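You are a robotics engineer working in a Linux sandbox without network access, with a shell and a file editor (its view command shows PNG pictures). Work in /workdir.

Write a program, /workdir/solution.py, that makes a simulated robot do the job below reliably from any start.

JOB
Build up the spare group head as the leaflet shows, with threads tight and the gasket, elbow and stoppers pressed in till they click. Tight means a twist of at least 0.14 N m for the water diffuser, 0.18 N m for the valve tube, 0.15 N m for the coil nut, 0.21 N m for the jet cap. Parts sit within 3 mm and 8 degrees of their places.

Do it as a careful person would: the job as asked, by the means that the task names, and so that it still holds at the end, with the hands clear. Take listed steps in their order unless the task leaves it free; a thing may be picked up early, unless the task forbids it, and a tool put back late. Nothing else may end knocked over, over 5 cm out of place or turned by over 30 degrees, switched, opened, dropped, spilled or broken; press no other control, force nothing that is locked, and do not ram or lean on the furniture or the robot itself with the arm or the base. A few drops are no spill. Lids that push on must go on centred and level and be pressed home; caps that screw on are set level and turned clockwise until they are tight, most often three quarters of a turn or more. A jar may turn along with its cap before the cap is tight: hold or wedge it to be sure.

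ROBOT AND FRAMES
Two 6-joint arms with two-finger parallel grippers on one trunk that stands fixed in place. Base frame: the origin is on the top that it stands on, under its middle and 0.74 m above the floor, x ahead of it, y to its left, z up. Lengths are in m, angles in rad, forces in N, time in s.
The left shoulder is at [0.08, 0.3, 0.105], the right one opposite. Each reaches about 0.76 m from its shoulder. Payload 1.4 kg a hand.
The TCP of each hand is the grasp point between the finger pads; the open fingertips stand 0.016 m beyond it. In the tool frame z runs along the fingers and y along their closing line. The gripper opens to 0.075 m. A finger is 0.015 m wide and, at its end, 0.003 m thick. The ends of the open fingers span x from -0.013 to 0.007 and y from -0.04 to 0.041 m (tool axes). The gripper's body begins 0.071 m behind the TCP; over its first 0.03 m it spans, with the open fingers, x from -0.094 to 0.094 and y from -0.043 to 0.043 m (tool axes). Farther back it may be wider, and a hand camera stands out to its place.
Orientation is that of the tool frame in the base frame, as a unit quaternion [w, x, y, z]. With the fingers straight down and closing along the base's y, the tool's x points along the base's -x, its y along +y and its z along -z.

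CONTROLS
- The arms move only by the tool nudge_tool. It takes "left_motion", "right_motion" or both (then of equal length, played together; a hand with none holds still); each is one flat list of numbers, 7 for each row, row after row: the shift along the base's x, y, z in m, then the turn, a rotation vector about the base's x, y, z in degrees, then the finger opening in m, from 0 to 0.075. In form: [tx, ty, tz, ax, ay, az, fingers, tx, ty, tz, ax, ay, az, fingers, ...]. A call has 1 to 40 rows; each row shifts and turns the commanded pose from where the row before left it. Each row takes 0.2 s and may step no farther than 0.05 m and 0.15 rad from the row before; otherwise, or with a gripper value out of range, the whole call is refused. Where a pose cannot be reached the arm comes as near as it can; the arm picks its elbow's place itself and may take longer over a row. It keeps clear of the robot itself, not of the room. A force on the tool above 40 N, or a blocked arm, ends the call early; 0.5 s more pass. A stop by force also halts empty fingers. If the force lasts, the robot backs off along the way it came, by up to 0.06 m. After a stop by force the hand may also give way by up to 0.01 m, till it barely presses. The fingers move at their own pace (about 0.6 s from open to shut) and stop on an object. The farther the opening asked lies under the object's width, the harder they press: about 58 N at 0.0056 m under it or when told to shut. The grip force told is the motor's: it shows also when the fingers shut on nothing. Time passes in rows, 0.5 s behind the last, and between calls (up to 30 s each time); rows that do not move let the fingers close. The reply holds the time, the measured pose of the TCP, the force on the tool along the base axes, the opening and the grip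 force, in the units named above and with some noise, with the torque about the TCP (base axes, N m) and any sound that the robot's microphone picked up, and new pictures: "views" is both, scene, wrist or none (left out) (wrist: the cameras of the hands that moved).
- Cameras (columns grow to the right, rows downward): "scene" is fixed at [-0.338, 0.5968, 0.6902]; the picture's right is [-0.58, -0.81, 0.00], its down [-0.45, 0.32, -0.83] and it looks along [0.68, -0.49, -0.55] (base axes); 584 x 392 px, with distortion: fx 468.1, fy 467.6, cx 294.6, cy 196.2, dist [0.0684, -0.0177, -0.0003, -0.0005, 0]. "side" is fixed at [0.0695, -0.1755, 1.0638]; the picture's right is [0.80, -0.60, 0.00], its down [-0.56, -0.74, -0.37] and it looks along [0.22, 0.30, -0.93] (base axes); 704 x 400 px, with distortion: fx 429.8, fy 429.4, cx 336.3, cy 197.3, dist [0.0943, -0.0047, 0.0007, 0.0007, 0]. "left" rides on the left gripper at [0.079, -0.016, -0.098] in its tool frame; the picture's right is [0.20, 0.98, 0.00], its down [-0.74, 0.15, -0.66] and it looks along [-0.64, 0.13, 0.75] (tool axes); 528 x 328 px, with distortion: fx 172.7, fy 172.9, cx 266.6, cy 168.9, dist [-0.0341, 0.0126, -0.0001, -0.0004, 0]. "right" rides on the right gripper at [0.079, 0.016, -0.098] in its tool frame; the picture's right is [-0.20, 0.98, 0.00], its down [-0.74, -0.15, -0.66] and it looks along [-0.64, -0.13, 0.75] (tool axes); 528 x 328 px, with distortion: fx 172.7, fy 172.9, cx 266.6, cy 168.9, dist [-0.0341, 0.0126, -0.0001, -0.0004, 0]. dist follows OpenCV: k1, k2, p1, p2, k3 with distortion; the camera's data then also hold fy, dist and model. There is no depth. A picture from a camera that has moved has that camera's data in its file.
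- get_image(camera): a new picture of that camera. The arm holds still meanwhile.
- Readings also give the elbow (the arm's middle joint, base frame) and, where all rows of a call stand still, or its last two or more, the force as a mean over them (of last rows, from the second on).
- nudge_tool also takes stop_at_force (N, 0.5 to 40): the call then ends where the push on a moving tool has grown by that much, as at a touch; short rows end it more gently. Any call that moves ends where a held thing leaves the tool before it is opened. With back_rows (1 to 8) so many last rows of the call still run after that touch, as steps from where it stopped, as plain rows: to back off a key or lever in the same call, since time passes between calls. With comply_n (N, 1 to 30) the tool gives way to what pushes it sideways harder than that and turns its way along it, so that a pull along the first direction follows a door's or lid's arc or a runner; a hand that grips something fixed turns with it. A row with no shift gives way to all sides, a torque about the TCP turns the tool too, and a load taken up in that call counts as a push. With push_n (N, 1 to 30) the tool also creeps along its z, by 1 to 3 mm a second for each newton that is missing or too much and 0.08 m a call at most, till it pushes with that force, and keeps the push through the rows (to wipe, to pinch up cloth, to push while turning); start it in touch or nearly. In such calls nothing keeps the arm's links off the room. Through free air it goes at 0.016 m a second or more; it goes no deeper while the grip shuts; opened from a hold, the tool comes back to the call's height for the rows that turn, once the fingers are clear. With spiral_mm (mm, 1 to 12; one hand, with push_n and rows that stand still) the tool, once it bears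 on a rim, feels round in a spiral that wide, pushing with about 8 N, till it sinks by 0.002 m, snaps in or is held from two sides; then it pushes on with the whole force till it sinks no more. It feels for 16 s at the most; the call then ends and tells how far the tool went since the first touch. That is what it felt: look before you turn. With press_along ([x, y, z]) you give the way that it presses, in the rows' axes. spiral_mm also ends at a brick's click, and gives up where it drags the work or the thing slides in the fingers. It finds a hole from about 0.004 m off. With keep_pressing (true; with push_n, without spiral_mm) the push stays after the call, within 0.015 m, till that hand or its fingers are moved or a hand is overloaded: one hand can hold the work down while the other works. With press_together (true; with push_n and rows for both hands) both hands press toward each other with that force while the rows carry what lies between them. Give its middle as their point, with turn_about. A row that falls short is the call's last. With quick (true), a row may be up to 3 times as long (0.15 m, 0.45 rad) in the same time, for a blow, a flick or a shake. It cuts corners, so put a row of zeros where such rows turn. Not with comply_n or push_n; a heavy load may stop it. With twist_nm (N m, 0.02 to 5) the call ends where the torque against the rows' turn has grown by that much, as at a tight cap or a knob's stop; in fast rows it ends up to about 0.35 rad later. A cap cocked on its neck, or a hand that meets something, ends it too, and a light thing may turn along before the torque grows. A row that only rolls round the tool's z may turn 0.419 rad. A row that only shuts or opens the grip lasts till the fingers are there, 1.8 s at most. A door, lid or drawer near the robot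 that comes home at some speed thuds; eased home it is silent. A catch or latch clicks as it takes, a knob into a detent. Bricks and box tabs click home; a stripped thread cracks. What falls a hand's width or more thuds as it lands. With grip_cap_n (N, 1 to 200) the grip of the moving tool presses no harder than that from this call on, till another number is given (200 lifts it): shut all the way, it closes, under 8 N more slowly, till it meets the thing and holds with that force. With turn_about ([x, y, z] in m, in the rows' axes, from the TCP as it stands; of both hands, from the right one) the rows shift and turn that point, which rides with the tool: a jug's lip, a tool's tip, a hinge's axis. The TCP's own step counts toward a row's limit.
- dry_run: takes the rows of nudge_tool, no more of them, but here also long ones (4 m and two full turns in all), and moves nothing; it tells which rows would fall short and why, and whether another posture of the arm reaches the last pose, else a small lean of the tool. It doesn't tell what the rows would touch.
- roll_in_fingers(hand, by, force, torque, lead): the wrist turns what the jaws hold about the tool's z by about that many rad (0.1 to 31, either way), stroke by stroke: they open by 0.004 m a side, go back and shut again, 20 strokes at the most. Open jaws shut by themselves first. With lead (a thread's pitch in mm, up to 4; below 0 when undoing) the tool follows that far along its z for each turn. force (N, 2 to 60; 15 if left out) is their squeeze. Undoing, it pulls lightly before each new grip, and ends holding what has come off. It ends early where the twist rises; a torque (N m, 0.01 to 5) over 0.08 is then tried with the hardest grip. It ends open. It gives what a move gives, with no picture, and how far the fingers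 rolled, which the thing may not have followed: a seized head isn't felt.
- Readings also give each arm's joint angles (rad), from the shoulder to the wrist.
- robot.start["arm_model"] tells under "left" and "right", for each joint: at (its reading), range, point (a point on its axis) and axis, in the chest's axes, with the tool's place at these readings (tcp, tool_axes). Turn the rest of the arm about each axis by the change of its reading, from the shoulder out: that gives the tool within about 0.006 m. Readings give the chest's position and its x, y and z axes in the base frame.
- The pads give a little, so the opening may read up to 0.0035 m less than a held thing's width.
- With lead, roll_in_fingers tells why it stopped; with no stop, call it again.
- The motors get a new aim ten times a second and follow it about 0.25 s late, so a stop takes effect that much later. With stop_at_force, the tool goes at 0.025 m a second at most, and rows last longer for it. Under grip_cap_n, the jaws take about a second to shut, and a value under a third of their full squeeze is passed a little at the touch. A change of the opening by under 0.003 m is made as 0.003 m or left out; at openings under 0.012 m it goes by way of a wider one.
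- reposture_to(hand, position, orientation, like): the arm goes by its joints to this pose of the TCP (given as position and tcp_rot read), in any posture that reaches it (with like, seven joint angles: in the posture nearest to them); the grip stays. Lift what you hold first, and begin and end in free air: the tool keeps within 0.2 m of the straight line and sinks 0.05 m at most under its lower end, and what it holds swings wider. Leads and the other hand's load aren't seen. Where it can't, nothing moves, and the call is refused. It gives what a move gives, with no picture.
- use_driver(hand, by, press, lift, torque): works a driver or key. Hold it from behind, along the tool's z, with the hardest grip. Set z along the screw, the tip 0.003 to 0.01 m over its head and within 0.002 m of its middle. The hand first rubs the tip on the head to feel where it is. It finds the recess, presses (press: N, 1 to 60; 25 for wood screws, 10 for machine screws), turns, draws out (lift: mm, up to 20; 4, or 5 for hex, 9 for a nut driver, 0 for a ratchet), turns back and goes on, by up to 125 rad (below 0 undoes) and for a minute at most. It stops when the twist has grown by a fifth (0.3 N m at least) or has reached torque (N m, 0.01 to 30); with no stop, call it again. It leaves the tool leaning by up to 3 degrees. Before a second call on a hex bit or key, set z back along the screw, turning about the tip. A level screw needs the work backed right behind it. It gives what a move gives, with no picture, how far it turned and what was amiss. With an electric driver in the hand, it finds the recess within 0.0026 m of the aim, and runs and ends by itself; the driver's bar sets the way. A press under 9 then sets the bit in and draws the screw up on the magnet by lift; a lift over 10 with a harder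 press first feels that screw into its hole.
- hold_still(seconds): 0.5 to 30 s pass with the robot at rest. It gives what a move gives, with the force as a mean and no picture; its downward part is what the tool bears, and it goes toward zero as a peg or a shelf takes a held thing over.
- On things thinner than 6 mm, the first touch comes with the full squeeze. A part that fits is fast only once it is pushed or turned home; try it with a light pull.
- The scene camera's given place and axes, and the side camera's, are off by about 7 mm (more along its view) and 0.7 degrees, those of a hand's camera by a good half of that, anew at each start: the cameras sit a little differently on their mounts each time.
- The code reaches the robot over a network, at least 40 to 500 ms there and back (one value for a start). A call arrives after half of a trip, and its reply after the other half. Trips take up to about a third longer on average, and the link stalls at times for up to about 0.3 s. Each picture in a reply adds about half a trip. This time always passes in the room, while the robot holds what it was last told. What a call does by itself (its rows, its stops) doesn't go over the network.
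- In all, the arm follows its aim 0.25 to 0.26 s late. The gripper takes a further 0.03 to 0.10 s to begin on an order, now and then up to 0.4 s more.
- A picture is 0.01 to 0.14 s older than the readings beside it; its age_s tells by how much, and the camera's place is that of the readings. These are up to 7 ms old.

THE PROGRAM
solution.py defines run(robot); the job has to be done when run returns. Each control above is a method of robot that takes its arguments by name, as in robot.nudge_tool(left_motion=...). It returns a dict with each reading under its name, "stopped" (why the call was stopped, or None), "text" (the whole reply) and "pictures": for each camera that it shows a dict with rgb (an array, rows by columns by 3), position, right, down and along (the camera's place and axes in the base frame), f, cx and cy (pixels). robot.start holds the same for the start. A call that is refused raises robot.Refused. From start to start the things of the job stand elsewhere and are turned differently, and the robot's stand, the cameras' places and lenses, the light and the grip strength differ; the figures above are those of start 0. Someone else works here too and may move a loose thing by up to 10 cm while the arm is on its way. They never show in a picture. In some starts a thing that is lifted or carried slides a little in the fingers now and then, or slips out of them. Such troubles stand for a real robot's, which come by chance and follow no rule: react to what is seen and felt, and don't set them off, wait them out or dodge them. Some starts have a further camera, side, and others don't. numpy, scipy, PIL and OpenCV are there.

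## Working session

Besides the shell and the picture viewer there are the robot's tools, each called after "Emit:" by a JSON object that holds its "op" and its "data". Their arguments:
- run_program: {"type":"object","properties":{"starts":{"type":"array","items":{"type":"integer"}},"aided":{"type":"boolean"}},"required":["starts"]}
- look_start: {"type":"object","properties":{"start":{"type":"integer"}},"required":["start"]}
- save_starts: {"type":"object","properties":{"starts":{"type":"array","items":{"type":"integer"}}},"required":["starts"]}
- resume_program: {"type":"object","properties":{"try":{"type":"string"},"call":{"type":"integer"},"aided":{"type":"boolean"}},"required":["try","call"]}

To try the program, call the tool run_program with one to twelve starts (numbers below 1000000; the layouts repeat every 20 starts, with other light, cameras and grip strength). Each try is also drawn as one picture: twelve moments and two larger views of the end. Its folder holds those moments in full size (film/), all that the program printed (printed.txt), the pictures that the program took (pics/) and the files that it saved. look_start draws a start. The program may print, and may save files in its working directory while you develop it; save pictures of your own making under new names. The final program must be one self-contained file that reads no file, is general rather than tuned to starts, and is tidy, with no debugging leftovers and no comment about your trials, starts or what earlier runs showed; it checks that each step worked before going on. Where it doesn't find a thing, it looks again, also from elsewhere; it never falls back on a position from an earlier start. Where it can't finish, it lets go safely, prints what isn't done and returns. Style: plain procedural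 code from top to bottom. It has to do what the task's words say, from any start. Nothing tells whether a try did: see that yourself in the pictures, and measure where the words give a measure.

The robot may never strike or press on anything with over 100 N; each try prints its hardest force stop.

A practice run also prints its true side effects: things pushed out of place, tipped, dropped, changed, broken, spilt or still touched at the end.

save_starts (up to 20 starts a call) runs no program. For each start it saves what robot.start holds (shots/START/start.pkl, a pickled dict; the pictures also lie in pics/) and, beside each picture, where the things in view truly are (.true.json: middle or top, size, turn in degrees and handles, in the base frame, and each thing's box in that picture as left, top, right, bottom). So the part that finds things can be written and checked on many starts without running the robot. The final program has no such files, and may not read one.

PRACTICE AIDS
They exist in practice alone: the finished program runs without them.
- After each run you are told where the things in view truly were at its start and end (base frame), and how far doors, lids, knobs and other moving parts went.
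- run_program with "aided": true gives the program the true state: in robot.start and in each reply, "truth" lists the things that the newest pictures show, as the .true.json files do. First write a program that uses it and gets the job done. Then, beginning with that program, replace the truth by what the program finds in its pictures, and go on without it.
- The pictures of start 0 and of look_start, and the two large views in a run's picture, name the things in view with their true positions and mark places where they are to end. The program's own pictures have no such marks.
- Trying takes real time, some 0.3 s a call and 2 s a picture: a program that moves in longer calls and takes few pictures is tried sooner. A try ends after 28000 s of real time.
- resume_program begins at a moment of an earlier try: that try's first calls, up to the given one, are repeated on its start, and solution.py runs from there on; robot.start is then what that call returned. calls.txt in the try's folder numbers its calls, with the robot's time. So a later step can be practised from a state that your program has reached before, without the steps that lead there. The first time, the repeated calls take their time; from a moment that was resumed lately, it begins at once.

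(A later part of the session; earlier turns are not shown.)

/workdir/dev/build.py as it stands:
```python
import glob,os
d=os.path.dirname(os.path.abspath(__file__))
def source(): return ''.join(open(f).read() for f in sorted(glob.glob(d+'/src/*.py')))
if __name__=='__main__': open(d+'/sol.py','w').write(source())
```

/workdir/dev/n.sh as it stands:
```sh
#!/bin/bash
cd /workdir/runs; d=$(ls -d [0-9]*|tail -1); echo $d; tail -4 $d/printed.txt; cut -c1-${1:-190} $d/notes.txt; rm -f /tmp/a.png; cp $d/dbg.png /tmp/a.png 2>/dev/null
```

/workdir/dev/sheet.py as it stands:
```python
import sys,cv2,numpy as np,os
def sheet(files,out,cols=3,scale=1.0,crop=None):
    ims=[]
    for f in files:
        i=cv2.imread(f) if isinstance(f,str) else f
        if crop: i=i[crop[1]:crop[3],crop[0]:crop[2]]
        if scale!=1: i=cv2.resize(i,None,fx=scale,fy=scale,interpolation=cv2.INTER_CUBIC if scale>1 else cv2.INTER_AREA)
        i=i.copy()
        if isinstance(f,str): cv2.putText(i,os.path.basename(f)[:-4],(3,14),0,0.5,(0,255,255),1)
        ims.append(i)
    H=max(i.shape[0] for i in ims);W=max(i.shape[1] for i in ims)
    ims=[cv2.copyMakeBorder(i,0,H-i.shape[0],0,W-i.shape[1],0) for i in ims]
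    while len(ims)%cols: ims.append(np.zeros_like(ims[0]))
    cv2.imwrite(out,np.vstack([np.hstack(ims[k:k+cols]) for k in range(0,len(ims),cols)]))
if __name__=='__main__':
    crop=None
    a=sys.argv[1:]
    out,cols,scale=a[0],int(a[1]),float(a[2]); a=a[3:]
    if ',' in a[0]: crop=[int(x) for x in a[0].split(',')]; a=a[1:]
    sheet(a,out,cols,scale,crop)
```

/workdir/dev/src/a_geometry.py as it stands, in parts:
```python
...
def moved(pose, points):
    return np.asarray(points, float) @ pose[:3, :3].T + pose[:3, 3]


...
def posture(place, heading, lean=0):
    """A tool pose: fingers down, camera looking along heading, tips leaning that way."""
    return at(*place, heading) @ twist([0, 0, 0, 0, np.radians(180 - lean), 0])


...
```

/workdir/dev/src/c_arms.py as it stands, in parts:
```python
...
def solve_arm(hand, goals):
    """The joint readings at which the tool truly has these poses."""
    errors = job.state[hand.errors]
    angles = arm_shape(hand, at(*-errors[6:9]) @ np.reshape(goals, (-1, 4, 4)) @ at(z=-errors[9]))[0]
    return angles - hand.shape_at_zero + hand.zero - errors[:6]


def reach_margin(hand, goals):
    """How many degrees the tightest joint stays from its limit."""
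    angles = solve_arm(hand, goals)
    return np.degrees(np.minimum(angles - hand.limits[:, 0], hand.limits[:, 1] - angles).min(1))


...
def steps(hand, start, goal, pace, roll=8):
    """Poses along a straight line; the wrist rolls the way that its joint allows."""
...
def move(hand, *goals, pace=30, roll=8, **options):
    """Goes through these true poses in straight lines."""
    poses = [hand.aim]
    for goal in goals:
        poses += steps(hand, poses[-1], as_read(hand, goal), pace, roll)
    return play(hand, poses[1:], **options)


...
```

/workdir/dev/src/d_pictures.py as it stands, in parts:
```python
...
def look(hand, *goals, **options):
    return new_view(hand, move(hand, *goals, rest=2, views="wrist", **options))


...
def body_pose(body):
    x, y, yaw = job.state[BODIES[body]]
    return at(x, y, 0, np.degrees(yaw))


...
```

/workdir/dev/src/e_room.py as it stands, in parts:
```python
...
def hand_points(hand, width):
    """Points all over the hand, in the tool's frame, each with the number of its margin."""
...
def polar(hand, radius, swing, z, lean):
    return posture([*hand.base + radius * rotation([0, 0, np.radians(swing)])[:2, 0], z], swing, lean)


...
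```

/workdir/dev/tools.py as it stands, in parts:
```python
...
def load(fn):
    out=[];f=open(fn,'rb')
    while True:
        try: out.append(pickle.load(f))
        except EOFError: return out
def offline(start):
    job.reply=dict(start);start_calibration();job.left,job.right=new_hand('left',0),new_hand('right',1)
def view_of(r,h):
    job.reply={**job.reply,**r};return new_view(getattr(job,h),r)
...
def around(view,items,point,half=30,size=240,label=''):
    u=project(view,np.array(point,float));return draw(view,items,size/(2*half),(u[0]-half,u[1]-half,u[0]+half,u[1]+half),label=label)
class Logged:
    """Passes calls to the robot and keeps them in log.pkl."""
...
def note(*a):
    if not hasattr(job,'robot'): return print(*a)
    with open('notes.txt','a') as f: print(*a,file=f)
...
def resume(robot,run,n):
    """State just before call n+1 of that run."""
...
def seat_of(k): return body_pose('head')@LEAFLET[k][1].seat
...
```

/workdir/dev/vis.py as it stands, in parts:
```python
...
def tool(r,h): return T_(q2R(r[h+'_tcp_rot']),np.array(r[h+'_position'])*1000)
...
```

Emit:
{"op": "resume_program", "data": {"try": "029_start0", "call": 951, "aided": true}}

```text
start 0: the program crashed; ended at 1234 s after 44 calls; force stops 0; side effects: group tube is still touched; group washer is still touched; picture: runs/030_start0/film.png
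truly, at the start (base frame, m): spare group head middle [0.276, 0.053, 0.028], turned -164.0 degrees; shower cup middle [0.253, 0.437, 0.016], turned -90.0 degrees; valve seal middle [0.243, 0.36, 0.02], turned -90.0 degrees; valve plunger middle [0.298, 0.504, 0.014], turned 43.0 degrees; solenoid coil middle [0.354, 0.325, 0.024], turned -90.0 degrees; coil washer middle [0.246, -0.117, 0.019], turned -90.0 degrees; flow jet middle [0.286, -0.18, 0.017], turned 25.0 degrees; jet strainer middle [0.315, -0.344, 0.011], turned 28.0 degrees; copper ring middle [0.356, -0.18, 0.019], turned -90.0 degrees; water diffuser middle [0.246, 0.303, 0.012], turned -90.0 degrees; blue gasket middle [0.343, 0.433, 0.01], turned -90.0 degrees; valve tube middle [0.301, 0.3, 0.041], turned -90.0 degrees; coil nut middle [0.301, -0.117, 0.011], turned -90.0 degrees; drain elbow middle [0.358, -0.117, 0.017], turned -90.0 degrees; jet cap middle [0.365, -0.236, 0.019], turned 144.0 degrees; red stopper middle [0.272, -0.241, 0.016], turned -131.0 degrees
truly, at the end (base frame, m): spare group head middle [0.276, 0.053, 0.028], turned -164.0 degrees; shower cup middle [0.345, 0.073, 0.05], turned -123.0 degrees; valve plunger middle [0.269, 0.05, 0.062], turned 36.0 degrees; solenoid coil middle [0.266, 0.055, 0.079], turned -164.0 degrees; coil washer middle [0.259, 0.054, 0.108], turned -53.0 degrees; copper ring middle [0.214, 0.036, 0.049], turned -73.0 degrees; blue gasket middle [0.345, 0.073, 0.046], turned -122.0 degrees; valve tube middle [0.268, 0.051, 0.085], turned -117.0 degrees; coil nut middle [0.301, -0.117, 0.011], turned -90.0 degrees; drain elbow middle [0.358, -0.117, 0.017], turned -90.0 degrees; jet cap middle [0.215, 0.035, 0.063], turned -149.0 degrees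; red stopper middle [0.272, -0.241, 0.016], turned -132.0 degrees; red stopper middle [0.25, -0.343, 0.01], turned -20.0 degrees; red napkin middle [0.264, -0.483, 0.018], its own corners [[0.197, -0.4, 0.005], [0.176, -0.56, 0.005], [0.356, -0.544, 0.005], [0.324, -0.399, 0.005]], 33% lying open; linen basket middle [0.266, -0.485, 0.018], turned -90.0 degrees; parts tray middle [0.301, -0.195, 0.01], turned -90.0 degrees
Traceback (most recent call last):
  File "solution.py", line 13, in run
    do(L,11,0,6);do(L,12,0,5)
    ~~^^^^^^^^^^
  File "/workdir/dev/tools.py", line 121, in do
    note('gap',lower(h,raised(goal,how.drop-deeper),stage),job.robot.n)
               ~~~~~^^^^^^^^^^^^^^^^^^^^^^^^^^^^^^^^^^^^^^
  File "/workdir/dev/src/g_handling.py", line 102, in lower
    correct(hand, raised(goal, max(gap - stage, 0)), 2)
    ~~~~~~~^^^^^^^^^^^^^^^^^^^^^^^^^^^^^^^^^^^^^^^^^^^^
  File "/workdir/dev/src/c_arms.py", line 164, in correct
    return play(hand, steps(hand, hand.aim, aim, pace), **options)
  File "/workdir/dev/src/c_arms.py", line 147, in play
    raise Trouble(reply["stopped"] or "the %s arm fell short" % hand.name)
tools.Trouble: stopped in row 4 (left hand): the held thing left the tool; the commanded pose is now the measured one
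```

```bash
cd /workdir; dev/n.sh 210 | grep -v "^  pick\|^  low m"
```

```text
030_start0
    return play(hand, steps(hand, hand.aim, aim, pace), **options)
  File "/workdir/dev/src/c_arms.py", line 147, in play
    raise Trouble(reply["stopped"] or "the %s arm fell short" % hand.name)
tools.Trouble: stopped in row 4 (left hand): the held thing left the tool; the commanded pose is now the measured one
open <9.1 -4.7 z61-97 y0 t0>
left 954 <9.1 -4.7 z61-97 y0 t0>
ok 0 0
ok 0 0
ok 1 0
ok 1 0
ok 4 0
ok 4 0
refused 7 0 row 1 steps farther than a row can; nothing moved
refused 7 0 row 1 steps farther than a row can; nothing moved
ok 0 1
ok 0 1
refused 0 5 row 1 steps farther than a row can; nothing moved
refused 0 5 row 1 steps farther than a row can; nothing moved
coil washer cost 1.3 lean 5
  gripped 976 21.8 8.8
  held m0.49 n59 err [ 1.3 -2.  -1.1] yaw 3 tilt 1.4/0
  held m0.28 n58 err [ 4.1 -1.5 -2.3] yaw 2 tilt 0.3/1
  held m0.25 n58 err [ 4.5 -1.2 -1.9] yaw 2 tilt 0.1/1
over 988 <10.6 -3.0 z126-128 y88 t0>
  low 989 [-0.   0.  21.8] lag 0.5 [ 0.9 -0.3  0.8] <10.6 -3.0 z120-122 y88 t0>
  low 990 [-0.8 -0.8 19.3] lag 4.0 [ 0.5 -1.1  3.9] <10.6 -3.0 z116-124 y88 t10>
  #991 nudge_tool: stopped in row 4 (left hand): the held thing left the tool; the commanded pose is now the measured one
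```

View /tmp/a.png

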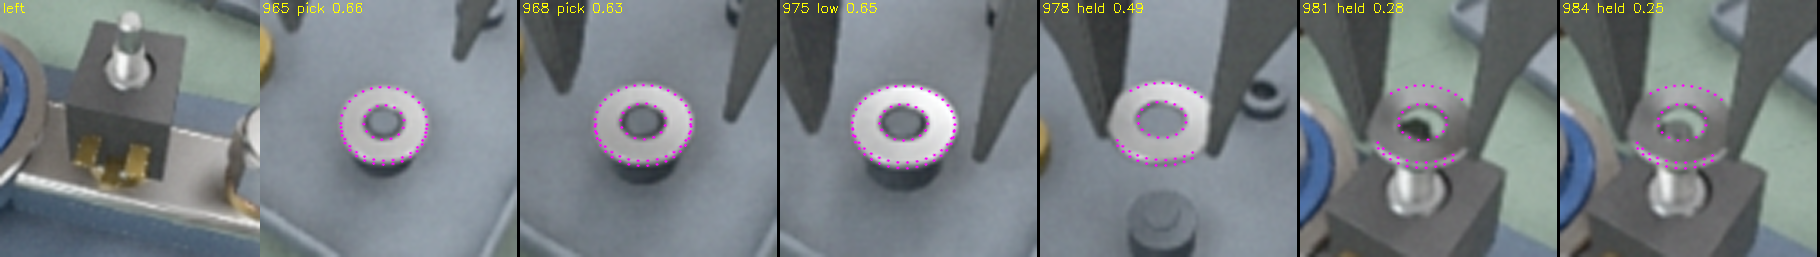

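```bash
cd /workdir; cat > dev/t13.py <<'E'
import sys; sys.path.insert(0,'/workdir/dev')
from tools import *
log={n:(nm,kw,r) for n,nm,kw,r in load(glob.glob('/workdir/runs/030*')[0]+'/log.pkl')}
ims=[]
for n,(nm,kw,r) in log.items():
    if r['pictures'] and (n in(954,) or n>979):
        L,R=resume(None,30,n);v=view_of(r,'left');H=body_pose('head')
        it=[(HEAD,H),(SHAPES['valve tube'],seat_of(9)),(SHAPES['solenoid coil'],seat_of(10))]
        if L.held is not None: it.append((SHAPES['coil washer'],v.tool@L.held.grip))
        ims.append(around(v,it,moved(seat_of(10),[0,0,30]),90,600,str(n)));ims.append(around(v,[],moved(seat_of(10),[0,0,40]),45,600,str(n)))
sheet(ims,'/tmp/b.png',3)
E
python dev/t13.py
```

```text
(no output)
```

View /tmp/b.png

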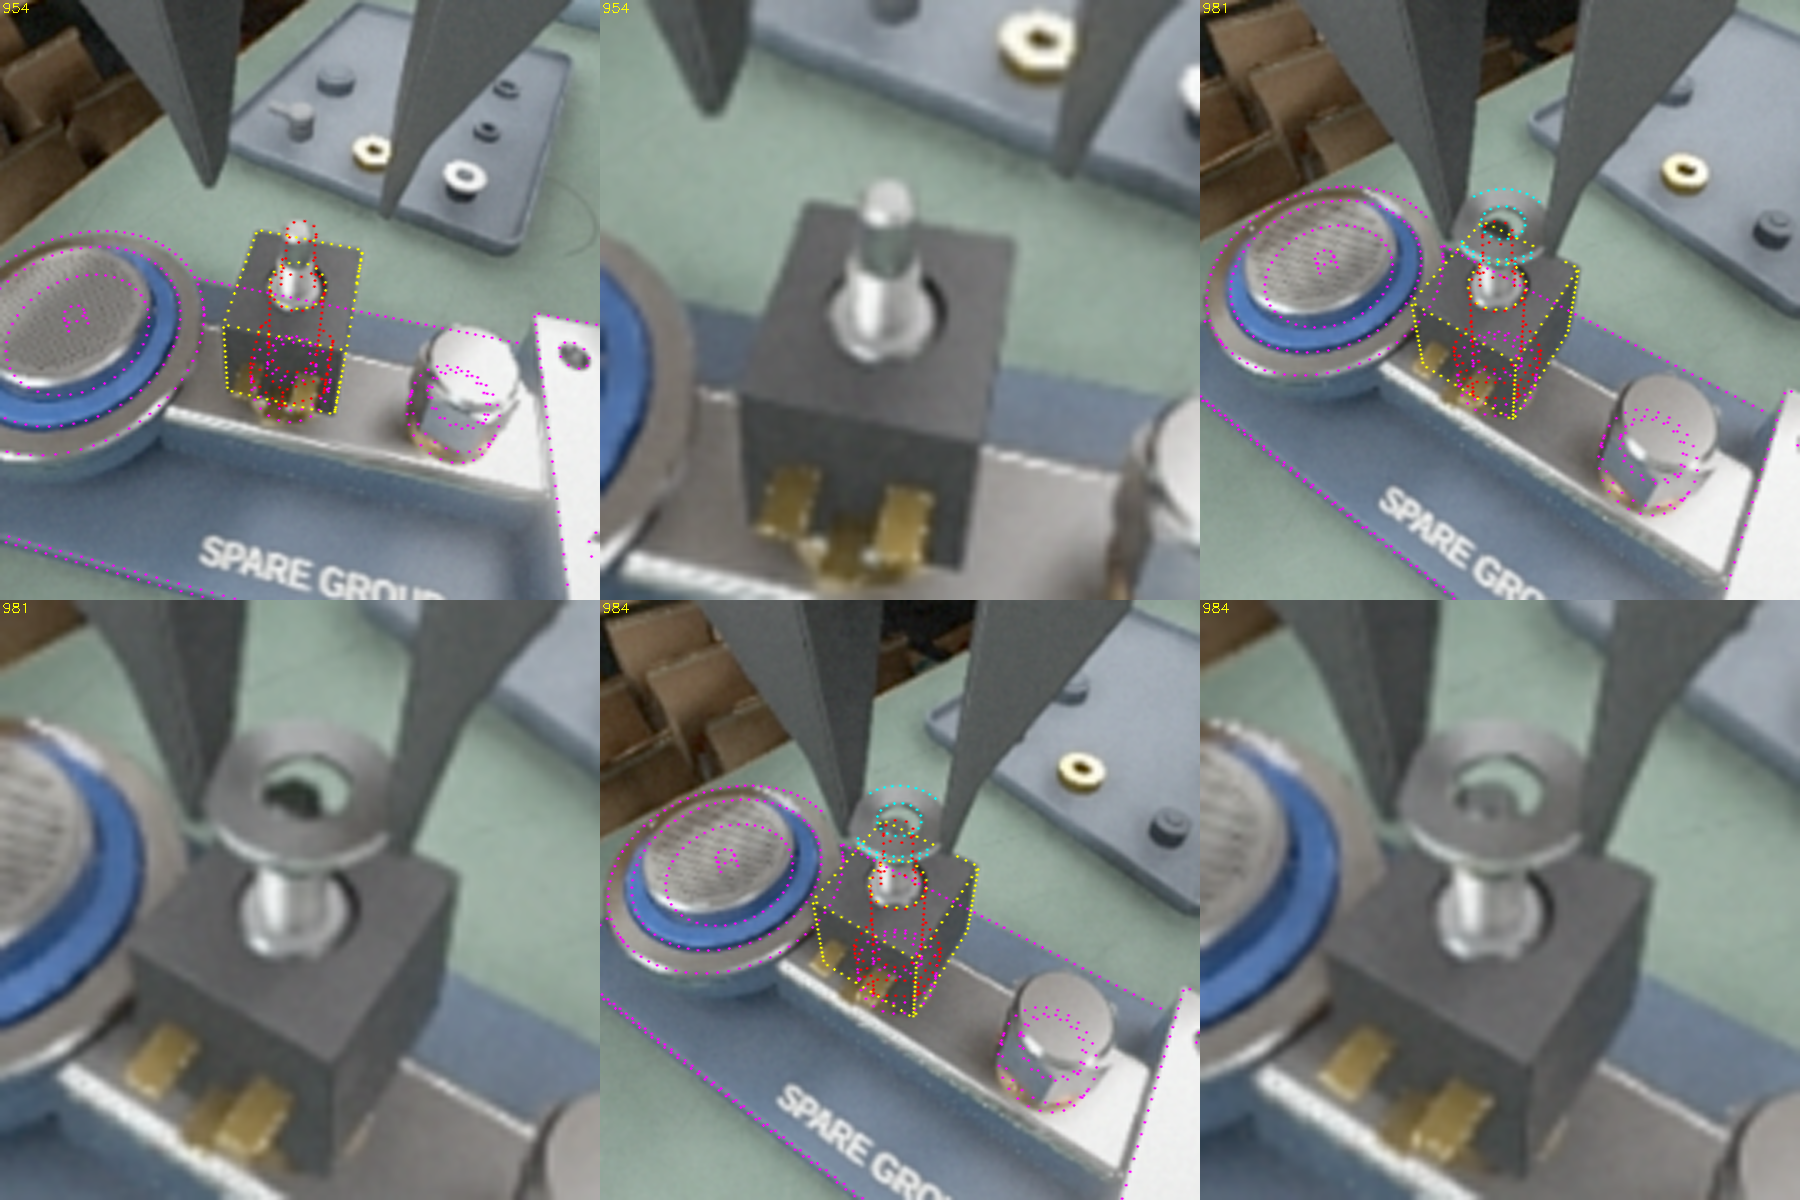

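```bash
cd /workdir; cat > dev/t14.py <<'E'
import sys; sys.path.insert(0,'/workdir/dev')
from tools import *
SURVEY=[(300,300,140,0,0,75),(270,460,150,0,0,75),(250,480,150,70,0,75),(225,320,140,20,0,30),(290,360,130,-85,0,75),(290,170,130,-100,0,75),(270,140,140,0,0,75),(230,100,110,-40,25,30),(190,90,130,25,0,75),(230,300,170,40,10,75)]
offline(pickle.load(open('/workdir/shots/0/start.pkl','rb')))
for h in(job.left,job.right):
    prev=h.aim
    for x,y,z,hd,lean,w in SURVEY:
        P=posture([x,h.side*y,z],h.side*hd,lean);S=np.array(steps(h,prev,P,30));prev=P
        pts=np.vstack([moved(p,hand_points(h,w)[:,:3]) for p in S])
        print(h.name,x,y,len(S),reach_margin(h,S).min().round(1),np.degrees(solve_arm(h,P)[0]).round(),'base',norm(pts[:,:2]-h.base,axis=1).min().round(),'mast',norm(pts[:,:2]-[10,0],axis=1).min().round(),pts[:,0].max().round())
E
python dev/t14.py
```

```text
left 300 300 4 7.4 [ 0.  3. 99. 79. 90.  0.] base 140.0 mast 323.0 468.0
left 270 460 6 6.6 [-32.   6.  92.  81.  90. -32.] base 131.0 mast 342.0 389.0
left 250 480 9 6.4 [-47.   7.  92.  81.  90.  23.] base 156.0 mast 426.0 376.0
left 225 320 7 7.2 [-10. -14. 113.  80.  90.  10.] base 69.0 mast 283.0 335.0
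left 290 360 14 8.0 [ -4.  -8. 111.  77.  90. -89.] base 71.0 mast 294.0 379.0
left 290 170 7 10.8 [ 38.   2. 101.  77.  90. -62.] base 165.0 mast 218.0 360.0
left 270 140 13 8.9 [32.  6. 95. 79. 90. 32.] base 156.0 mast 189.0 392.0
left 230 100 9 11.8 [ 51. -15. 122.  49.  95.  10.] base 120.0 mast 167.0 359.0
left 190 90 12 11.4 [ 48.  -3. 107.  77.  90.  73.] base 127.0 mast 92.0 313.0
left 230 300 8 4.9 [ -3. -21. 110.  83.  96.  37.] base 103.0 mast 115.0 334.0
right 300 300 4 7.4 [-0.  3. 99. 79. 90. -0.] base 140.0 mast 323.0 468.0
right 270 460 6 6.6 [-32.   6.  92.  81.  90. -32.] base 131.0 mast 342.0 389.0
right 250 480 9 6.4 [-47.   7.  92.  81.  90.  23.] base 156.0 mast 426.0 376.0
right 225 320 7 7.2 [-10. -14. 113.  80.  90.  10.] base 69.0 mast 283.0 335.0
right 290 360 14 8.0 [ -4.  -8. 111.  77.  90. -89.] base 71.0 mast 294.0 379.0
right 290 170 7 10.8 [ 38.   2. 101.  77.  90. -62.] base 165.0 mast 218.0 360.0
right 270 140 13 8.9 [32.  6. 95. 79. 90. 32.] base 156.0 mast 189.0 392.0
right 230 100 9 11.8 [ 51. -15. 122.  49.  95.  10.] base 120.0 mast 167.0 359.0
right 190 90 12 11.4 [ 48.  -4. 107.  77.  90.  73.] base 126.0 mast 92.0 313.0
right 230 300 8 4.9 [ -3. -21. 110.  83.  96.  37.] base 103.0 mast 115.0 334.0
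```

```bash
cd /workdir; cat > solution.py <<'E'
import sys; sys.path.insert(0,'/workdir/dev')
from tools import *
SURVEY=[(300,300,140,0,0,75),(270,460,150,0,0,75),(250,480,150,70,0,75),(245,330,140,20,0,30),(300,360,130,-85,0,75),(290,170,130,-100,0,75),(270,140,140,0,0,75),(230,100,110,-40,25,30),(200,100,130,20,0,75),(290,260,160,40,15,75)]
def run(robot):
    offline(robot.start);job.robot=Logged(robot)
    import time;note('t0',time.time())
    for h in(job.left,job.right):
        for x,y,z,hd,lean,w in SURVEY: look(h,posture([x,h.side*y,z],h.side*hd,lean),width=w,pace=45)
        move(h,polar(h,240,45*h.side,170,10),pace=45)
    note('t1',time.time(),job.reply['clock'])
E
```

```text
(no output)
```

Emit:
{"op": "run_program", "data": {"starts": [1,2,3,4,5,6,7,8,9,10], "aided": true}}

```text
start 1: the program ran to its end; ended at 66 s after 22 calls; force stops 0; side effects: none; picture: runs/031_start1/film.png
truly, at the start (base frame, m): spare group head middle [0.255, -0.044, 0.028], turned -27.0 degrees; shower cup middle [0.253, 0.337, 0.016], turned -90.0 degrees; valve seal middle [0.243, 0.26, 0.02], turned -90.0 degrees; valve plunger middle [0.314, 0.407, 0.014], turned 174.0 degrees; solenoid coil middle [0.354, 0.225, 0.024], turned -90.0 degrees; coil washer middle [0.246, -0.217, 0.019], turned -90.0 degrees; flow jet middle [0.336, -0.378, 0.017], turned 26.0 degrees; jet strainer middle [0.262, -0.445, 0.011], turned -147.0 degrees; copper ring middle [0.356, -0.28, 0.019], turned -90.0 degrees; water diffuser middle [0.246, 0.203, 0.012], turned -90.0 degrees; blue gasket middle [0.343, 0.333, 0.01], turned -90.0 degrees; valve tube middle [0.301, 0.2, 0.041], turned -90.0 degrees; coil nut middle [0.301, -0.217, 0.011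], turned -90.0 degrees; drain elbow middle [0.358, -0.217, 0.017], turned -90.0 degrees; jet cap middle [0.307, -0.32, 0.019], turned -103.0 degrees; red stopper middle [0.233, -0.315, 0.016], turned 109.0 degrees
truly, at the end (base frame, m): spare group head middle [0.255, -0.044, 0.028], turned -27.0 degrees; shower cup middle [0.253, 0.337, 0.016], turned -90.0 degrees; valve seal middle [0.243, 0.26, 0.02], turned -90.0 degrees; valve plunger middle [0.314, 0.407, 0.014], turned 174.0 degrees; solenoid coil middle [0.354, 0.225, 0.024], turned -90.0 degrees; coil washer middle [0.246, -0.217, 0.019], turned -90.0 degrees; flow jet middle [0.336, -0.378, 0.017], turned 26.0 degrees; jet strainer middle [0.262, -0.445, 0.011], turned -147.0 degrees; copper ring middle [0.356, -0.28, 0.019], turned -90.0 degrees; water diffuser middle [0.246, 0.203, 0.012], turned -90.0 degrees; blue gasket middle [0.343, 0.333, 0.01], turned -90.0 degrees; valve tube middle [0.301, 0.2, 0.041], turned -90.0 degrees; coil nut middle [0.301, -0.217, 0.011], turned -90.0 degrees; drain elbow middle [0.358, -0.217, 0.017], turned -90.0 degrees; jet cap middle [0.307, -0.32, 0.019], turned -103.0 degrees; red stopper middle [0.233, -0.315, 0.016], turned 109.0 degrees

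start 2: the program ran to its end; ended at 55 s after 22 calls; force stops 0; side effects: none; picture: runs/031_start2/film.png
truly, at the start (base frame, m): spare group head middle [0.297, 0.043, 0.028], turned 75.0 degrees; shower cup middle [0.244, 0.375, 0.016], turned -87.0 degrees; valve seal middle [0.239, 0.297, 0.02], turned -87.0 degrees; valve plunger middle [0.351, 0.321, 0.02], turned 59.0 degrees; solenoid coil middle [0.352, 0.269, 0.024], turned -87.0 degrees; coil washer middle [0.246, -0.167, 0.019], turned -90.0 degrees; flow jet middle [0.285, -0.271, 0.017], turned 148.0 degrees; jet strainer middle [0.301, -0.23, 0.017], turned -90.0 degrees; copper ring middle [0.356, -0.23, 0.019], turned -90.0 degrees; water diffuser middle [0.245, 0.241, 0.012], turned -87.0 degrees; blue gasket middle [0.335, 0.376, 0.01], turned -87.0 degrees; valve tube middle [0.3, 0.241, 0.041], turned -87.0 degrees; coil nut middle [0.301, -0.167, 0.011], turned -90.0 degrees; drain elbow middle [0.358, -0.167, 0.017], turned -90.0 degrees; jet cap middle [0.245, -0.339, 0.019], turned 119.0 degrees; red stopper middle [0.238, -0.254, 0.016], turned -29.0 degrees
truly, at the end (base frame, m): spare group head middle [0.297, 0.043, 0.028], turned 75.0 degrees; shower cup middle [0.244, 0.375, 0.016], turned -87.0 degrees; valve seal middle [0.239, 0.297, 0.02], turned -87.0 degrees; valve plunger middle [0.351, 0.321, 0.02], turned 59.0 degrees; solenoid coil middle [0.352, 0.269, 0.024], turned -87.0 degrees; coil washer middle [0.246, -0.167, 0.019], turned -90.0 degrees; flow jet middle [0.285, -0.271, 0.017], turned 148.0 degrees; jet strainer middle [0.301, -0.23, 0.017], turned -90.0 degrees; copper ring middle [0.356, -0.23, 0.019], turned -90.0 degrees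; water diffuser middle [0.245, 0.241, 0.012], turned -87.0 degrees; blue gasket middle [0.335, 0.376, 0.01], turned -87.0 degrees; valve tube middle [0.3, 0.241, 0.041], turned -87.0 degrees; coil nut middle [0.301, -0.167, 0.011], turned -90.0 degrees; drain elbow middle [0.358, -0.167, 0.017], turned -90.0 degrees; jet cap middle [0.245, -0.339, 0.019], turned 119.0 degrees; red stopper middle [0.238, -0.254, 0.016], turned -29.0 degrees

start 3: the program ran to its end; ended at 56 s after 22 calls; force stops 0; side effects: none; picture: runs/031_start3/film.png
truly, at the start (base frame, m): spare group head middle [0.241, 0.018, 0.028], turned 163.0 degrees; shower cup middle [0.253, 0.387, 0.016], turned -90.0 degrees; valve seal middle [0.243, 0.31, 0.02], turned -90.0 degrees; valve plunger middle [0.313, 0.454, 0.014], turned 104.0 degrees; solenoid coil middle [0.354, 0.275, 0.024], turned -90.0 degrees; coil washer middle [0.246, -0.167, 0.019], turned -90.0 degrees; flow jet middle [0.343, -0.391, 0.011], turned 156.0 degrees; jet strainer middle [0.313, -0.296, 0.017], turned -94.0 degrees; copper ring middle [0.356, -0.23, 0.019], turned -90.0 degrees; water diffuser middle [0.246, 0.253, 0.012], turned -90.0 degrees; blue gasket middle [0.343, 0.383, 0.01], turned -90.0 degrees; valve tube middle [0.301, 0.25, 0.041], turned -90.0 degrees; coil nut middle [0.301, -0.167, 0.011], turned -90.0 degrees; drain elbow middle [0.358, -0.167, 0.017], turned -90.0 degrees; jet cap middle [0.269, -0.265, 0.019], turned 82.0 degrees; red stopper middle [0.249, -0.335, 0.016], turned 177.0 degrees
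truly, at the end (base frame, m): spare group head middle [0.241, 0.018, 0.028], turned 163.0 degrees; shower cup middle [0.253, 0.387, 0.016], turned -90.0 degrees; valve seal middle [0.243, 0.31, 0.02], turned -90.0 degrees; valve plunger middle [0.313, 0.454, 0.014], turned 104.0 degrees; solenoid coil middle [0.354, 0.275, 0.024], turned -90.0 degrees; coil washer middle [0.246, -0.167, 0.019], turned -90.0 degrees; flow jet middle [0.343, -0.391, 0.011], turned 156.0 degrees; jet strainer middle [0.313, -0.296, 0.017], turned -94.0 degrees; copper ring middle [0.356, -0.23, 0.019], turned -90.0 degrees; water diffuser middle [0.246, 0.253, 0.012], turned -90.0 degrees; blue gasket middle [0.343, 0.383, 0.01], turned -90.0 degrees; valve tube middle [0.301, 0.25, 0.041], turned -90.0 degrees; coil nut middle [0.301, -0.167, 0.011], turned -90.0 degrees; drain elbow middle [0.358, -0.167, 0.017], turned -90.0 degrees; jet cap middle [0.269, -0.265, 0.019], turned 82.0 degrees; red stopper middle [0.249, -0.335, 0.016], turned 177.0 degrees

start 4: the program ran to its end; ended at 57 s after 22 calls; force stops 0; side effects: none; picture: runs/031_start4/film.png
truly, at the start (base frame, m): spare group head middle [0.275, 0.087, 0.028], turned 16.0 degrees; shower cup middle [0.253, 0.487, 0.016], turned -90.0 degrees; valve seal middle [0.243, 0.41, 0.02], turned -90.0 degrees; valve plunger middle [0.284, 0.383, 0.02], turned -69.0 degrees; solenoid coil middle [0.354, 0.375, 0.024], turned -90.0 degrees; coil washer middle [0.246, -0.067, 0.019], turned -90.0 degrees; flow jet middle [0.306, -0.27, 0.011], turned -170.0 degrees; jet strainer middle [0.234, -0.245, 0.017], turned -2.0 degrees; copper ring middle [0.356, -0.13, 0.019], turned -90.0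 degrees; water diffuser middle [0.246, 0.353, 0.012], turned -90.0 degrees; blue gasket middle [0.348, 0.465, 0.01], turned 81.0 degrees; valve tube middle [0.301, 0.35, 0.041], turned -90.0 degrees; coil nut middle [0.301, -0.067, 0.011], turned -90.0 degrees; drain elbow middle [0.358, -0.067, 0.017], turned -90.0 degrees; jet cap middle [0.353, -0.203, 0.019], turned -90.0 degrees; red stopper middle [0.312, -0.224, 0.016], turned 121.0 degrees
truly, at the end (base frame, m): spare group head middle [0.275, 0.087, 0.028], turned 16.0 degrees; shower cup middle [0.253, 0.487, 0.016], turned -90.0 degrees; valve seal middle [0.243, 0.41, 0.02], turned -90.0 degrees; valve plunger middle [0.284, 0.383, 0.02], turned -69.0 degrees; solenoid coil middle [0.354, 0.375, 0.024], turned -90.0 degrees; coil washer middle [0.246, -0.067, 0.019], turned -90.0 degrees; flow jet middle [0.306, -0.27, 0.011], turned -170.0 degrees; jet strainer middle [0.234, -0.245, 0.017], turned -2.0 degrees; copper ring middle [0.356, -0.13, 0.019], turned -90.0 degrees; water diffuser middle [0.246, 0.353, 0.012], turned -90.0 degrees; blue gasket middle [0.348, 0.465, 0.01], turned 81.0 degrees; valve tube middle [0.301, 0.35, 0.041], turned -90.0 degrees; coil nut middle [0.301, -0.067, 0.011], turned -90.0 degrees; drain elbow middle [0.358, -0.067, 0.017], turned -90.0 degrees; jet cap middle [0.353, -0.203, 0.019], turned -90.0 degrees; red stopper middle [0.312, -0.224, 0.016], turned 121.0 degrees

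start 5: the program ran to its end; ended at 68 s after 22 calls; force stops 0; side effects: none; picture: runs/031_start5/film.png
truly, at the start (base frame, m): spare group head middle [0.222, -0.011, 0.028], turned 14.0 degrees; shower cup middle [0.203, 0.337, 0.016], turned -90.0 degrees; valve seal middle [0.193, 0.26, 0.02], turned -90.0 degrees; valve plunger middle [0.251, 0.257, 0.02], turned -90.0 degrees; solenoid coil middle [0.304, 0.225, 0.024], turned -90.0 degrees; coil washer middle [0.196, -0.217, 0.019], turned -90.0 degrees; flow jet middle [0.291, -0.39, 0.017], turned 162.0 degrees; jet strainer middle [0.206, -0.446, 0.011], turned -27.0 degrees; copper ring middle [0.306, -0.28, 0.019], turned -90.0 degrees; water diffuser middle [0.196, 0.203, 0.012], turned -90.0 degrees; blue gasket middle [0.293, 0.333, 0.01], turned -90.0 degrees; valve tube middle [0.251, 0.2, 0.041], turned -90.0 degrees; coil nut middle [0.251, -0.217, 0.011], turned -90.0 degrees; drain elbow middle [0.308, -0.217, 0.017], turned -90.0 degrees; jet cap middle [0.24, -0.336, 0.019], turned 113.0 degrees; red stopper middle [0.304, -0.336, 0.016], turned -156.0 degrees
truly, at the end (base frame, m): spare group head middle [0.222, -0.011, 0.028], turned 14.0 degrees; shower cup middle [0.203, 0.337, 0.016], turned -90.0 degrees; valve seal middle [0.193, 0.26, 0.02], turned -90.0 degrees; valve plunger middle [0.251, 0.257, 0.02], turned -90.0 degrees; solenoid coil middle [0.304, 0.225, 0.024], turned -90.0 degrees; coil washer middle [0.196, -0.217, 0.019], turned -90.0 degrees; flow jet middle [0.291, -0.39, 0.017], turned 162.0 degrees; jet strainer middle [0.206, -0.446, 0.011], turned -27.0 degrees; copper ring middle [0.306, -0.28, 0.019], turned -90.0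 degrees; water diffuser middle [0.196, 0.203, 0.012], turned -90.0 degrees; blue gasket middle [0.293, 0.333, 0.01], turned -90.0 degrees; valve tube middle [0.251, 0.2, 0.041], turned -90.0 degrees; coil nut middle [0.251, -0.217, 0.011], turned -90.0 degrees; drain elbow middle [0.308, -0.217, 0.017], turned -90.0 degrees; jet cap middle [0.24, -0.336, 0.019], turned 113.0 degrees; red stopper middle [0.304, -0.336, 0.016], turned -156.0 degrees

start 6: the program ran to its end; ended at 58 s after 22 calls; force stops 0; side effects: none; picture: runs/031_start6/film.png
truly, at the start (base frame, m): spare group head middle [0.239, 0.019, 0.028], turned 15.0 degrees; shower cup middle [0.203, 0.337, 0.016], turned -90.0 degrees; valve seal middle [0.193, 0.26, 0.02], turned -90.0 degrees; valve plunger middle [0.262, 0.268, 0.02], turned 73.0 degrees; solenoid coil middle [0.304, 0.225, 0.024], turned -90.0 degrees; coil washer middle [0.196, -0.217, 0.019], turned -90.0 degrees; flow jet middle [0.196, -0.417, 0.011], turned -91.0 degrees; jet strainer middle [0.23, -0.446, 0.011], turned 66.0 degrees; copper ring middle [0.306, -0.28, 0.019], turned -90.0 degrees; water diffuser middle [0.196, 0.203, 0.012], turned -90.0 degrees; blue gasket middle [0.293, 0.333, 0.01], turned -90.0 degrees; valve tube middle [0.251, 0.2, 0.041], turned -90.0 degrees; coil nut middle [0.251, -0.217, 0.011], turned -90.0 degrees; drain elbow middle [0.308, -0.217, 0.017], turned -90.0 degrees; jet cap middle [0.258, -0.296, 0.019], turned -101.0 degrees; red stopper middle [0.308, -0.436, 0.01], turned -28.0 degrees
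truly, at the end (base frame, m): spare group head middle [0.239, 0.019, 0.028], turned 15.0 degrees; shower cup middle [0.203, 0.337, 0.016], turned -90.0 degrees; valve seal middle [0.193, 0.26, 0.02], turned -90.0 degrees; valve plunger middle [0.262, 0.268, 0.02], turned 73.0 degrees; solenoid coil middle [0.304, 0.225, 0.024], turned -90.0 degrees; coil washer middle [0.196, -0.217, 0.019], turned -90.0 degrees; flow jet middle [0.196, -0.417, 0.011], turned -91.0 degrees; jet strainer middle [0.23, -0.446, 0.011], turned 66.0 degrees; copper ring middle [0.306, -0.28, 0.019], turned -90.0 degrees; water diffuser middle [0.196, 0.203, 0.012], turned -90.0 degrees; blue gasket middle [0.293, 0.333, 0.01], turned -90.0 degrees; valve tube middle [0.251, 0.2, 0.041], turned -90.0 degrees; coil nut middle [0.251, -0.217, 0.011], turned -90.0 degrees; drain elbow middle [0.308, -0.217, 0.017], turned -90.0 degrees; jet cap middle [0.258, -0.296, 0.019], turned -101.0 degrees; red stopper middle [0.308, -0.436, 0.01], turned -28.0 degrees

start 7: the program ran to its end; ended at 55 s after 22 calls; force stops 0; side effects: none; picture: runs/031_start7/film.png
truly, at the start (base frame, m): spare group head middle [0.261, 0.023, 0.028], turned -113.0 degrees; shower cup middle [0.253, 0.387, 0.016], turned -90.0 degrees; valve seal middle [0.243, 0.31, 0.02], turned -90.0 degrees; valve plunger middle [0.34, 0.312, 0.02], turned 177.0 degrees; solenoid coil middle [0.354, 0.275, 0.024], turned -90.0 degrees; coil washer middle [0.246, -0.167, 0.019], turned -90.0 degrees; flow jet middle [0.293, -0.271, 0.017], turned -172.0 degrees; jet strainer middle [0.328, -0.342, 0.017], turned 161.0 degrees; copper ring middle [0.356, -0.23, 0.019], turned -90.0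 degrees; water diffuser middle [0.246, 0.253, 0.012], turned -90.0 degrees; blue gasket middle [0.343, 0.383, 0.01], turned -90.0 degrees; valve tube middle [0.301, 0.25, 0.041], turned -90.0 degrees; coil nut middle [0.301, -0.167, 0.011], turned -90.0 degrees; drain elbow middle [0.358, -0.167, 0.017], turned -90.0 degrees; jet cap middle [0.353, -0.303, 0.019], turned -90.0 degrees; red stopper middle [0.259, -0.241, 0.016], turned -112.0 degrees
truly, at the end (base frame, m): spare group head middle [0.261, 0.023, 0.028], turned -113.0 degrees; shower cup middle [0.253, 0.387, 0.016], turned -90.0 degrees; valve seal middle [0.243, 0.31, 0.02], turned -90.0 degrees; valve plunger middle [0.34, 0.312, 0.02], turned 177.0 degrees; solenoid coil middle [0.354, 0.275, 0.024], turned -90.0 degrees; coil washer middle [0.246, -0.167, 0.019], turned -90.0 degrees; flow jet middle [0.293, -0.271, 0.017], turned -172.0 degrees; jet strainer middle [0.328, -0.342, 0.017], turned 161.0 degrees; copper ring middle [0.356, -0.23, 0.019], turned -90.0 degrees; water diffuser middle [0.246, 0.253, 0.012], turned -90.0 degrees; blue gasket middle [0.343, 0.383, 0.01], turned -90.0 degrees; valve tube middle [0.301, 0.25, 0.041], turned -90.0 degrees; coil nut middle [0.301, -0.167, 0.011], turned -90.0 degrees; drain elbow middle [0.358, -0.167, 0.017], turned -90.0 degrees; jet cap middle [0.353, -0.303, 0.019], turned -90.0 degrees; red stopper middle [0.259, -0.241, 0.016], turned -112.0 degrees

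start 8: the program ran to its end; ended at 62 s after 22 calls; force stops 0; side effects: none; picture: runs/031_start8/film.png
truly, at the start (base frame, m): spare group head middle [0.328, 0.155, 0.028], turned -67.0 degrees; shower cup middle [0.253, 0.487, 0.016], turned -90.0 degrees; valve seal middle [0.243, 0.41, 0.02], turned -90.0 degrees; valve plunger middle [0.278, 0.547, 0.014], turned -30.0 degrees; solenoid coil middle [0.354, 0.375, 0.024], turned -90.0 degrees; coil washer middle [0.246, -0.067, 0.019], turned -90.0 degrees; flow jet middle [0.257, -0.182, 0.017], turned 39.0 degrees; jet strainer middle [0.292, -0.169, 0.017], turned -167.0 degrees; copper ring middle [0.356, -0.13, 0.019], turned -90.0 degrees; water diffuser middle [0.246, 0.353, 0.012], turned -90.0 degrees; blue gasket middle [0.343, 0.483, 0.01], turned -90.0 degrees; valve tube middle [0.301, 0.35, 0.041], turned -90.0 degrees; coil nut middle [0.301, -0.067, 0.011], turned -90.0 degrees; drain elbow middle [0.358, -0.067, 0.017], turned -90.0 degrees; jet cap middle [0.353, -0.203, 0.019], turned -90.0 degrees; red stopper middle [0.274, -0.271, 0.01], turned -74.0 degrees
truly, at the end (base frame, m): spare group head middle [0.328, 0.155, 0.028], turned -67.0 degrees; shower cup middle [0.253, 0.487, 0.016], turned -90.0 degrees; valve seal middle [0.243, 0.41, 0.02], turned -90.0 degrees; valve plunger middle [0.278, 0.547, 0.014], turned -30.0 degrees; solenoid coil middle [0.354, 0.375, 0.024], turned -90.0 degrees; coil washer middle [0.246, -0.067, 0.019], turned -90.0 degrees; flow jet middle [0.257, -0.182, 0.017], turned 39.0 degrees; jet strainer middle [0.292, -0.169, 0.017], turned -167.0 degrees; copper ring middle [0.356, -0.13, 0.019], turned -90.0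 degrees; water diffuser middle [0.246, 0.353, 0.012], turned -90.0 degrees; blue gasket middle [0.343, 0.483, 0.01], turned -90.0 degrees; valve tube middle [0.301, 0.35, 0.041], turned -90.0 degrees; coil nut middle [0.301, -0.067, 0.011], turned -90.0 degrees; drain elbow middle [0.358, -0.067, 0.017], turned -90.0 degrees; jet cap middle [0.353, -0.203, 0.019], turned -90.0 degrees; red stopper middle [0.274, -0.271, 0.01], turned -74.0 degrees

start 9: the program ran to its end; ended at 58 s after 22 calls; force stops 0; side effects: none; picture: runs/031_start9/film.png
truly, at the start (base frame, m): spare group head middle [0.277, 0.125, 0.028], turned 24.0 degrees; shower cup middle [0.253, 0.487, 0.016], turned -90.0 degrees; valve seal middle [0.243, 0.41, 0.02], turned -90.0 degrees; valve plunger middle [0.322, 0.558, 0.014], turned 130.0 degrees; solenoid coil middle [0.354, 0.375, 0.024], turned -90.0 degrees; coil washer middle [0.246, -0.067, 0.019], turned -90.0 degrees; flow jet middle [0.232, -0.19, 0.017], turned -75.0 degrees; jet strainer middle [0.264, -0.184, 0.017], turned -64.0 degrees; copper ring middle [0.356, -0.13, 0.019], turned -90.0 degrees; water diffuser middle [0.246, 0.353, 0.012], turned -90.0 degrees; blue gasket middle [0.343, 0.483, 0.01], turned -90.0 degrees; valve tube middle [0.301, 0.35, 0.041], turned -90.0 degrees; coil nut middle [0.301, -0.067, 0.011], turned -90.0 degrees; drain elbow middle [0.358, -0.067, 0.017], turned -90.0 degrees; jet cap middle [0.282, -0.125, 0.019], turned -8.0 degrees; red stopper middle [0.235, -0.224, 0.016], turned -108.0 degrees
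truly, at the end (base frame, m): spare group head middle [0.277, 0.125, 0.028], turned 24.0 degrees; shower cup middle [0.253, 0.487, 0.016], turned -90.0 degrees; valve seal middle [0.243, 0.41, 0.02], turned -90.0 degrees; valve plunger middle [0.322, 0.558, 0.014], turned 130.0 degrees; solenoid coil middle [0.354, 0.375, 0.024], turned -90.0 degrees; coil washer middle [0.246, -0.067, 0.019], turned -90.0 degrees; flow jet middle [0.232, -0.19, 0.017], turned -75.0 degrees; jet strainer middle [0.264, -0.184, 0.017], turned -64.0 degrees; copper ring middle [0.356, -0.13, 0.019], turned -90.0 degrees; water diffuser middle [0.246, 0.353, 0.012], turned -90.0 degrees; blue gasket middle [0.343, 0.483, 0.01], turned -90.0 degrees; valve tube middle [0.301, 0.35, 0.041], turned -90.0 degrees; coil nut middle [0.301, -0.067, 0.011], turned -90.0 degrees; drain elbow middle [0.358, -0.067, 0.017], turned -90.0 degrees; jet cap middle [0.282, -0.125, 0.019], turned -8.0 degrees; red stopper middle [0.235, -0.224, 0.016], turned -108.0 degrees

start 10: the program ran to its end; ended at 57 s after 22 calls; force stops 0; side effects: none; picture: runs/031_start10/film.png
truly, at the start (base frame, m): spare group head middle [0.257, 0.02, 0.028], turned 40.0 degrees; shower cup middle [0.249, 0.383, 0.016], turned -88.0 degrees; valve seal middle [0.243, 0.306, 0.02], turned -88.0 degrees; valve plunger middle [0.284, 0.33, 0.02], turned -31.0 degrees; solenoid coil middle [0.355, 0.276, 0.024], turned -88.0 degrees; coil washer middle [0.246, -0.167, 0.019], turned -90.0 degrees; flow jet middle [0.323, -0.382, 0.011], turned 119.0 degrees; jet strainer middle [0.294, -0.304, 0.017], turned 118.0 degrees; copper ring middle [0.356, -0.23, 0.019], turned -90.0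 degrees; water diffuser middle [0.248, 0.249, 0.012], turned -88.0 degrees; blue gasket middle [0.339, 0.383, 0.01], turned -88.0 degrees; valve tube middle [0.303, 0.249, 0.041], turned -88.0 degrees; coil nut middle [0.301, -0.167, 0.011], turned -90.0 degrees; drain elbow middle [0.358, -0.167, 0.017], turned -90.0 degrees; jet cap middle [0.234, -0.321, 0.019], turned -84.0 degrees; red stopper middle [0.285, -0.398, 0.01], turned 42.0 degrees
truly, at the end (base frame, m): spare group head middle [0.257, 0.02, 0.028], turned 40.0 degrees; shower cup middle [0.249, 0.383, 0.016], turned -88.0 degrees; valve seal middle [0.243, 0.306, 0.02], turned -88.0 degrees; valve plunger middle [0.284, 0.33, 0.02], turned -31.0 degrees; solenoid coil middle [0.355, 0.276, 0.024], turned -88.0 degrees; coil washer middle [0.246, -0.167, 0.019], turned -90.0 degrees; flow jet middle [0.323, -0.382, 0.011], turned 119.0 degrees; jet strainer middle [0.294, -0.304, 0.017], turned 118.0 degrees; copper ring middle [0.356, -0.23, 0.019], turned -90.0 degrees; water diffuser middle [0.248, 0.249, 0.012], turned -88.0 degrees; blue gasket middle [0.339, 0.383, 0.01], turned -88.0 degrees; valve tube middle [0.303, 0.249, 0.041], turned -88.0 degrees; coil nut middle [0.301, -0.167, 0.011], turned -90.0 degrees; drain elbow middle [0.358, -0.167, 0.017], turned -90.0 degrees; jet cap middle [0.234, -0.321, 0.019], turned -84.0 degrees; red stopper middle [0.285, -0.398, 0.01], turned 42.0 degrees
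```

```bash
cd /workdir; for d in runs/03[1-9]* runs/04*; do echo $d $(cut -c1-150 $d/notes.txt); done
```

```text
runs/031_start1 t0 1798536063.3844392 t1 1798536134.755167 65.6
runs/031_start10 t0 1798536025.9931676 t1 1798536091.9561338 57.2
runs/031_start2 t0 1798536028.1857245 t1 1798536093.347919 55.4
runs/031_start3 t0 1798536088.1115298 t1 1798536154.17584 55.6
runs/031_start4 t0 1798536061.7421446 t1 1798536128.2724447 56.8
runs/031_start5 t0 1798536088.1830552 t1 1798536161.1937253 67.4
runs/031_start6 t0 1798536063.4126751 t1 1798536131.0733752 58.4
runs/031_start7 t0 1798536028.4309118 t1 1798536094.8510628 55.2
runs/031_start8 t0 1798536063.779134 t1 1798536133.9220495 61.5
runs/031_start9 t0 1798536028.4833698 t1 1798536095.8647182 58.0
runs/04*cut: 'runs/04*/notes.txt': No such file or directory
```

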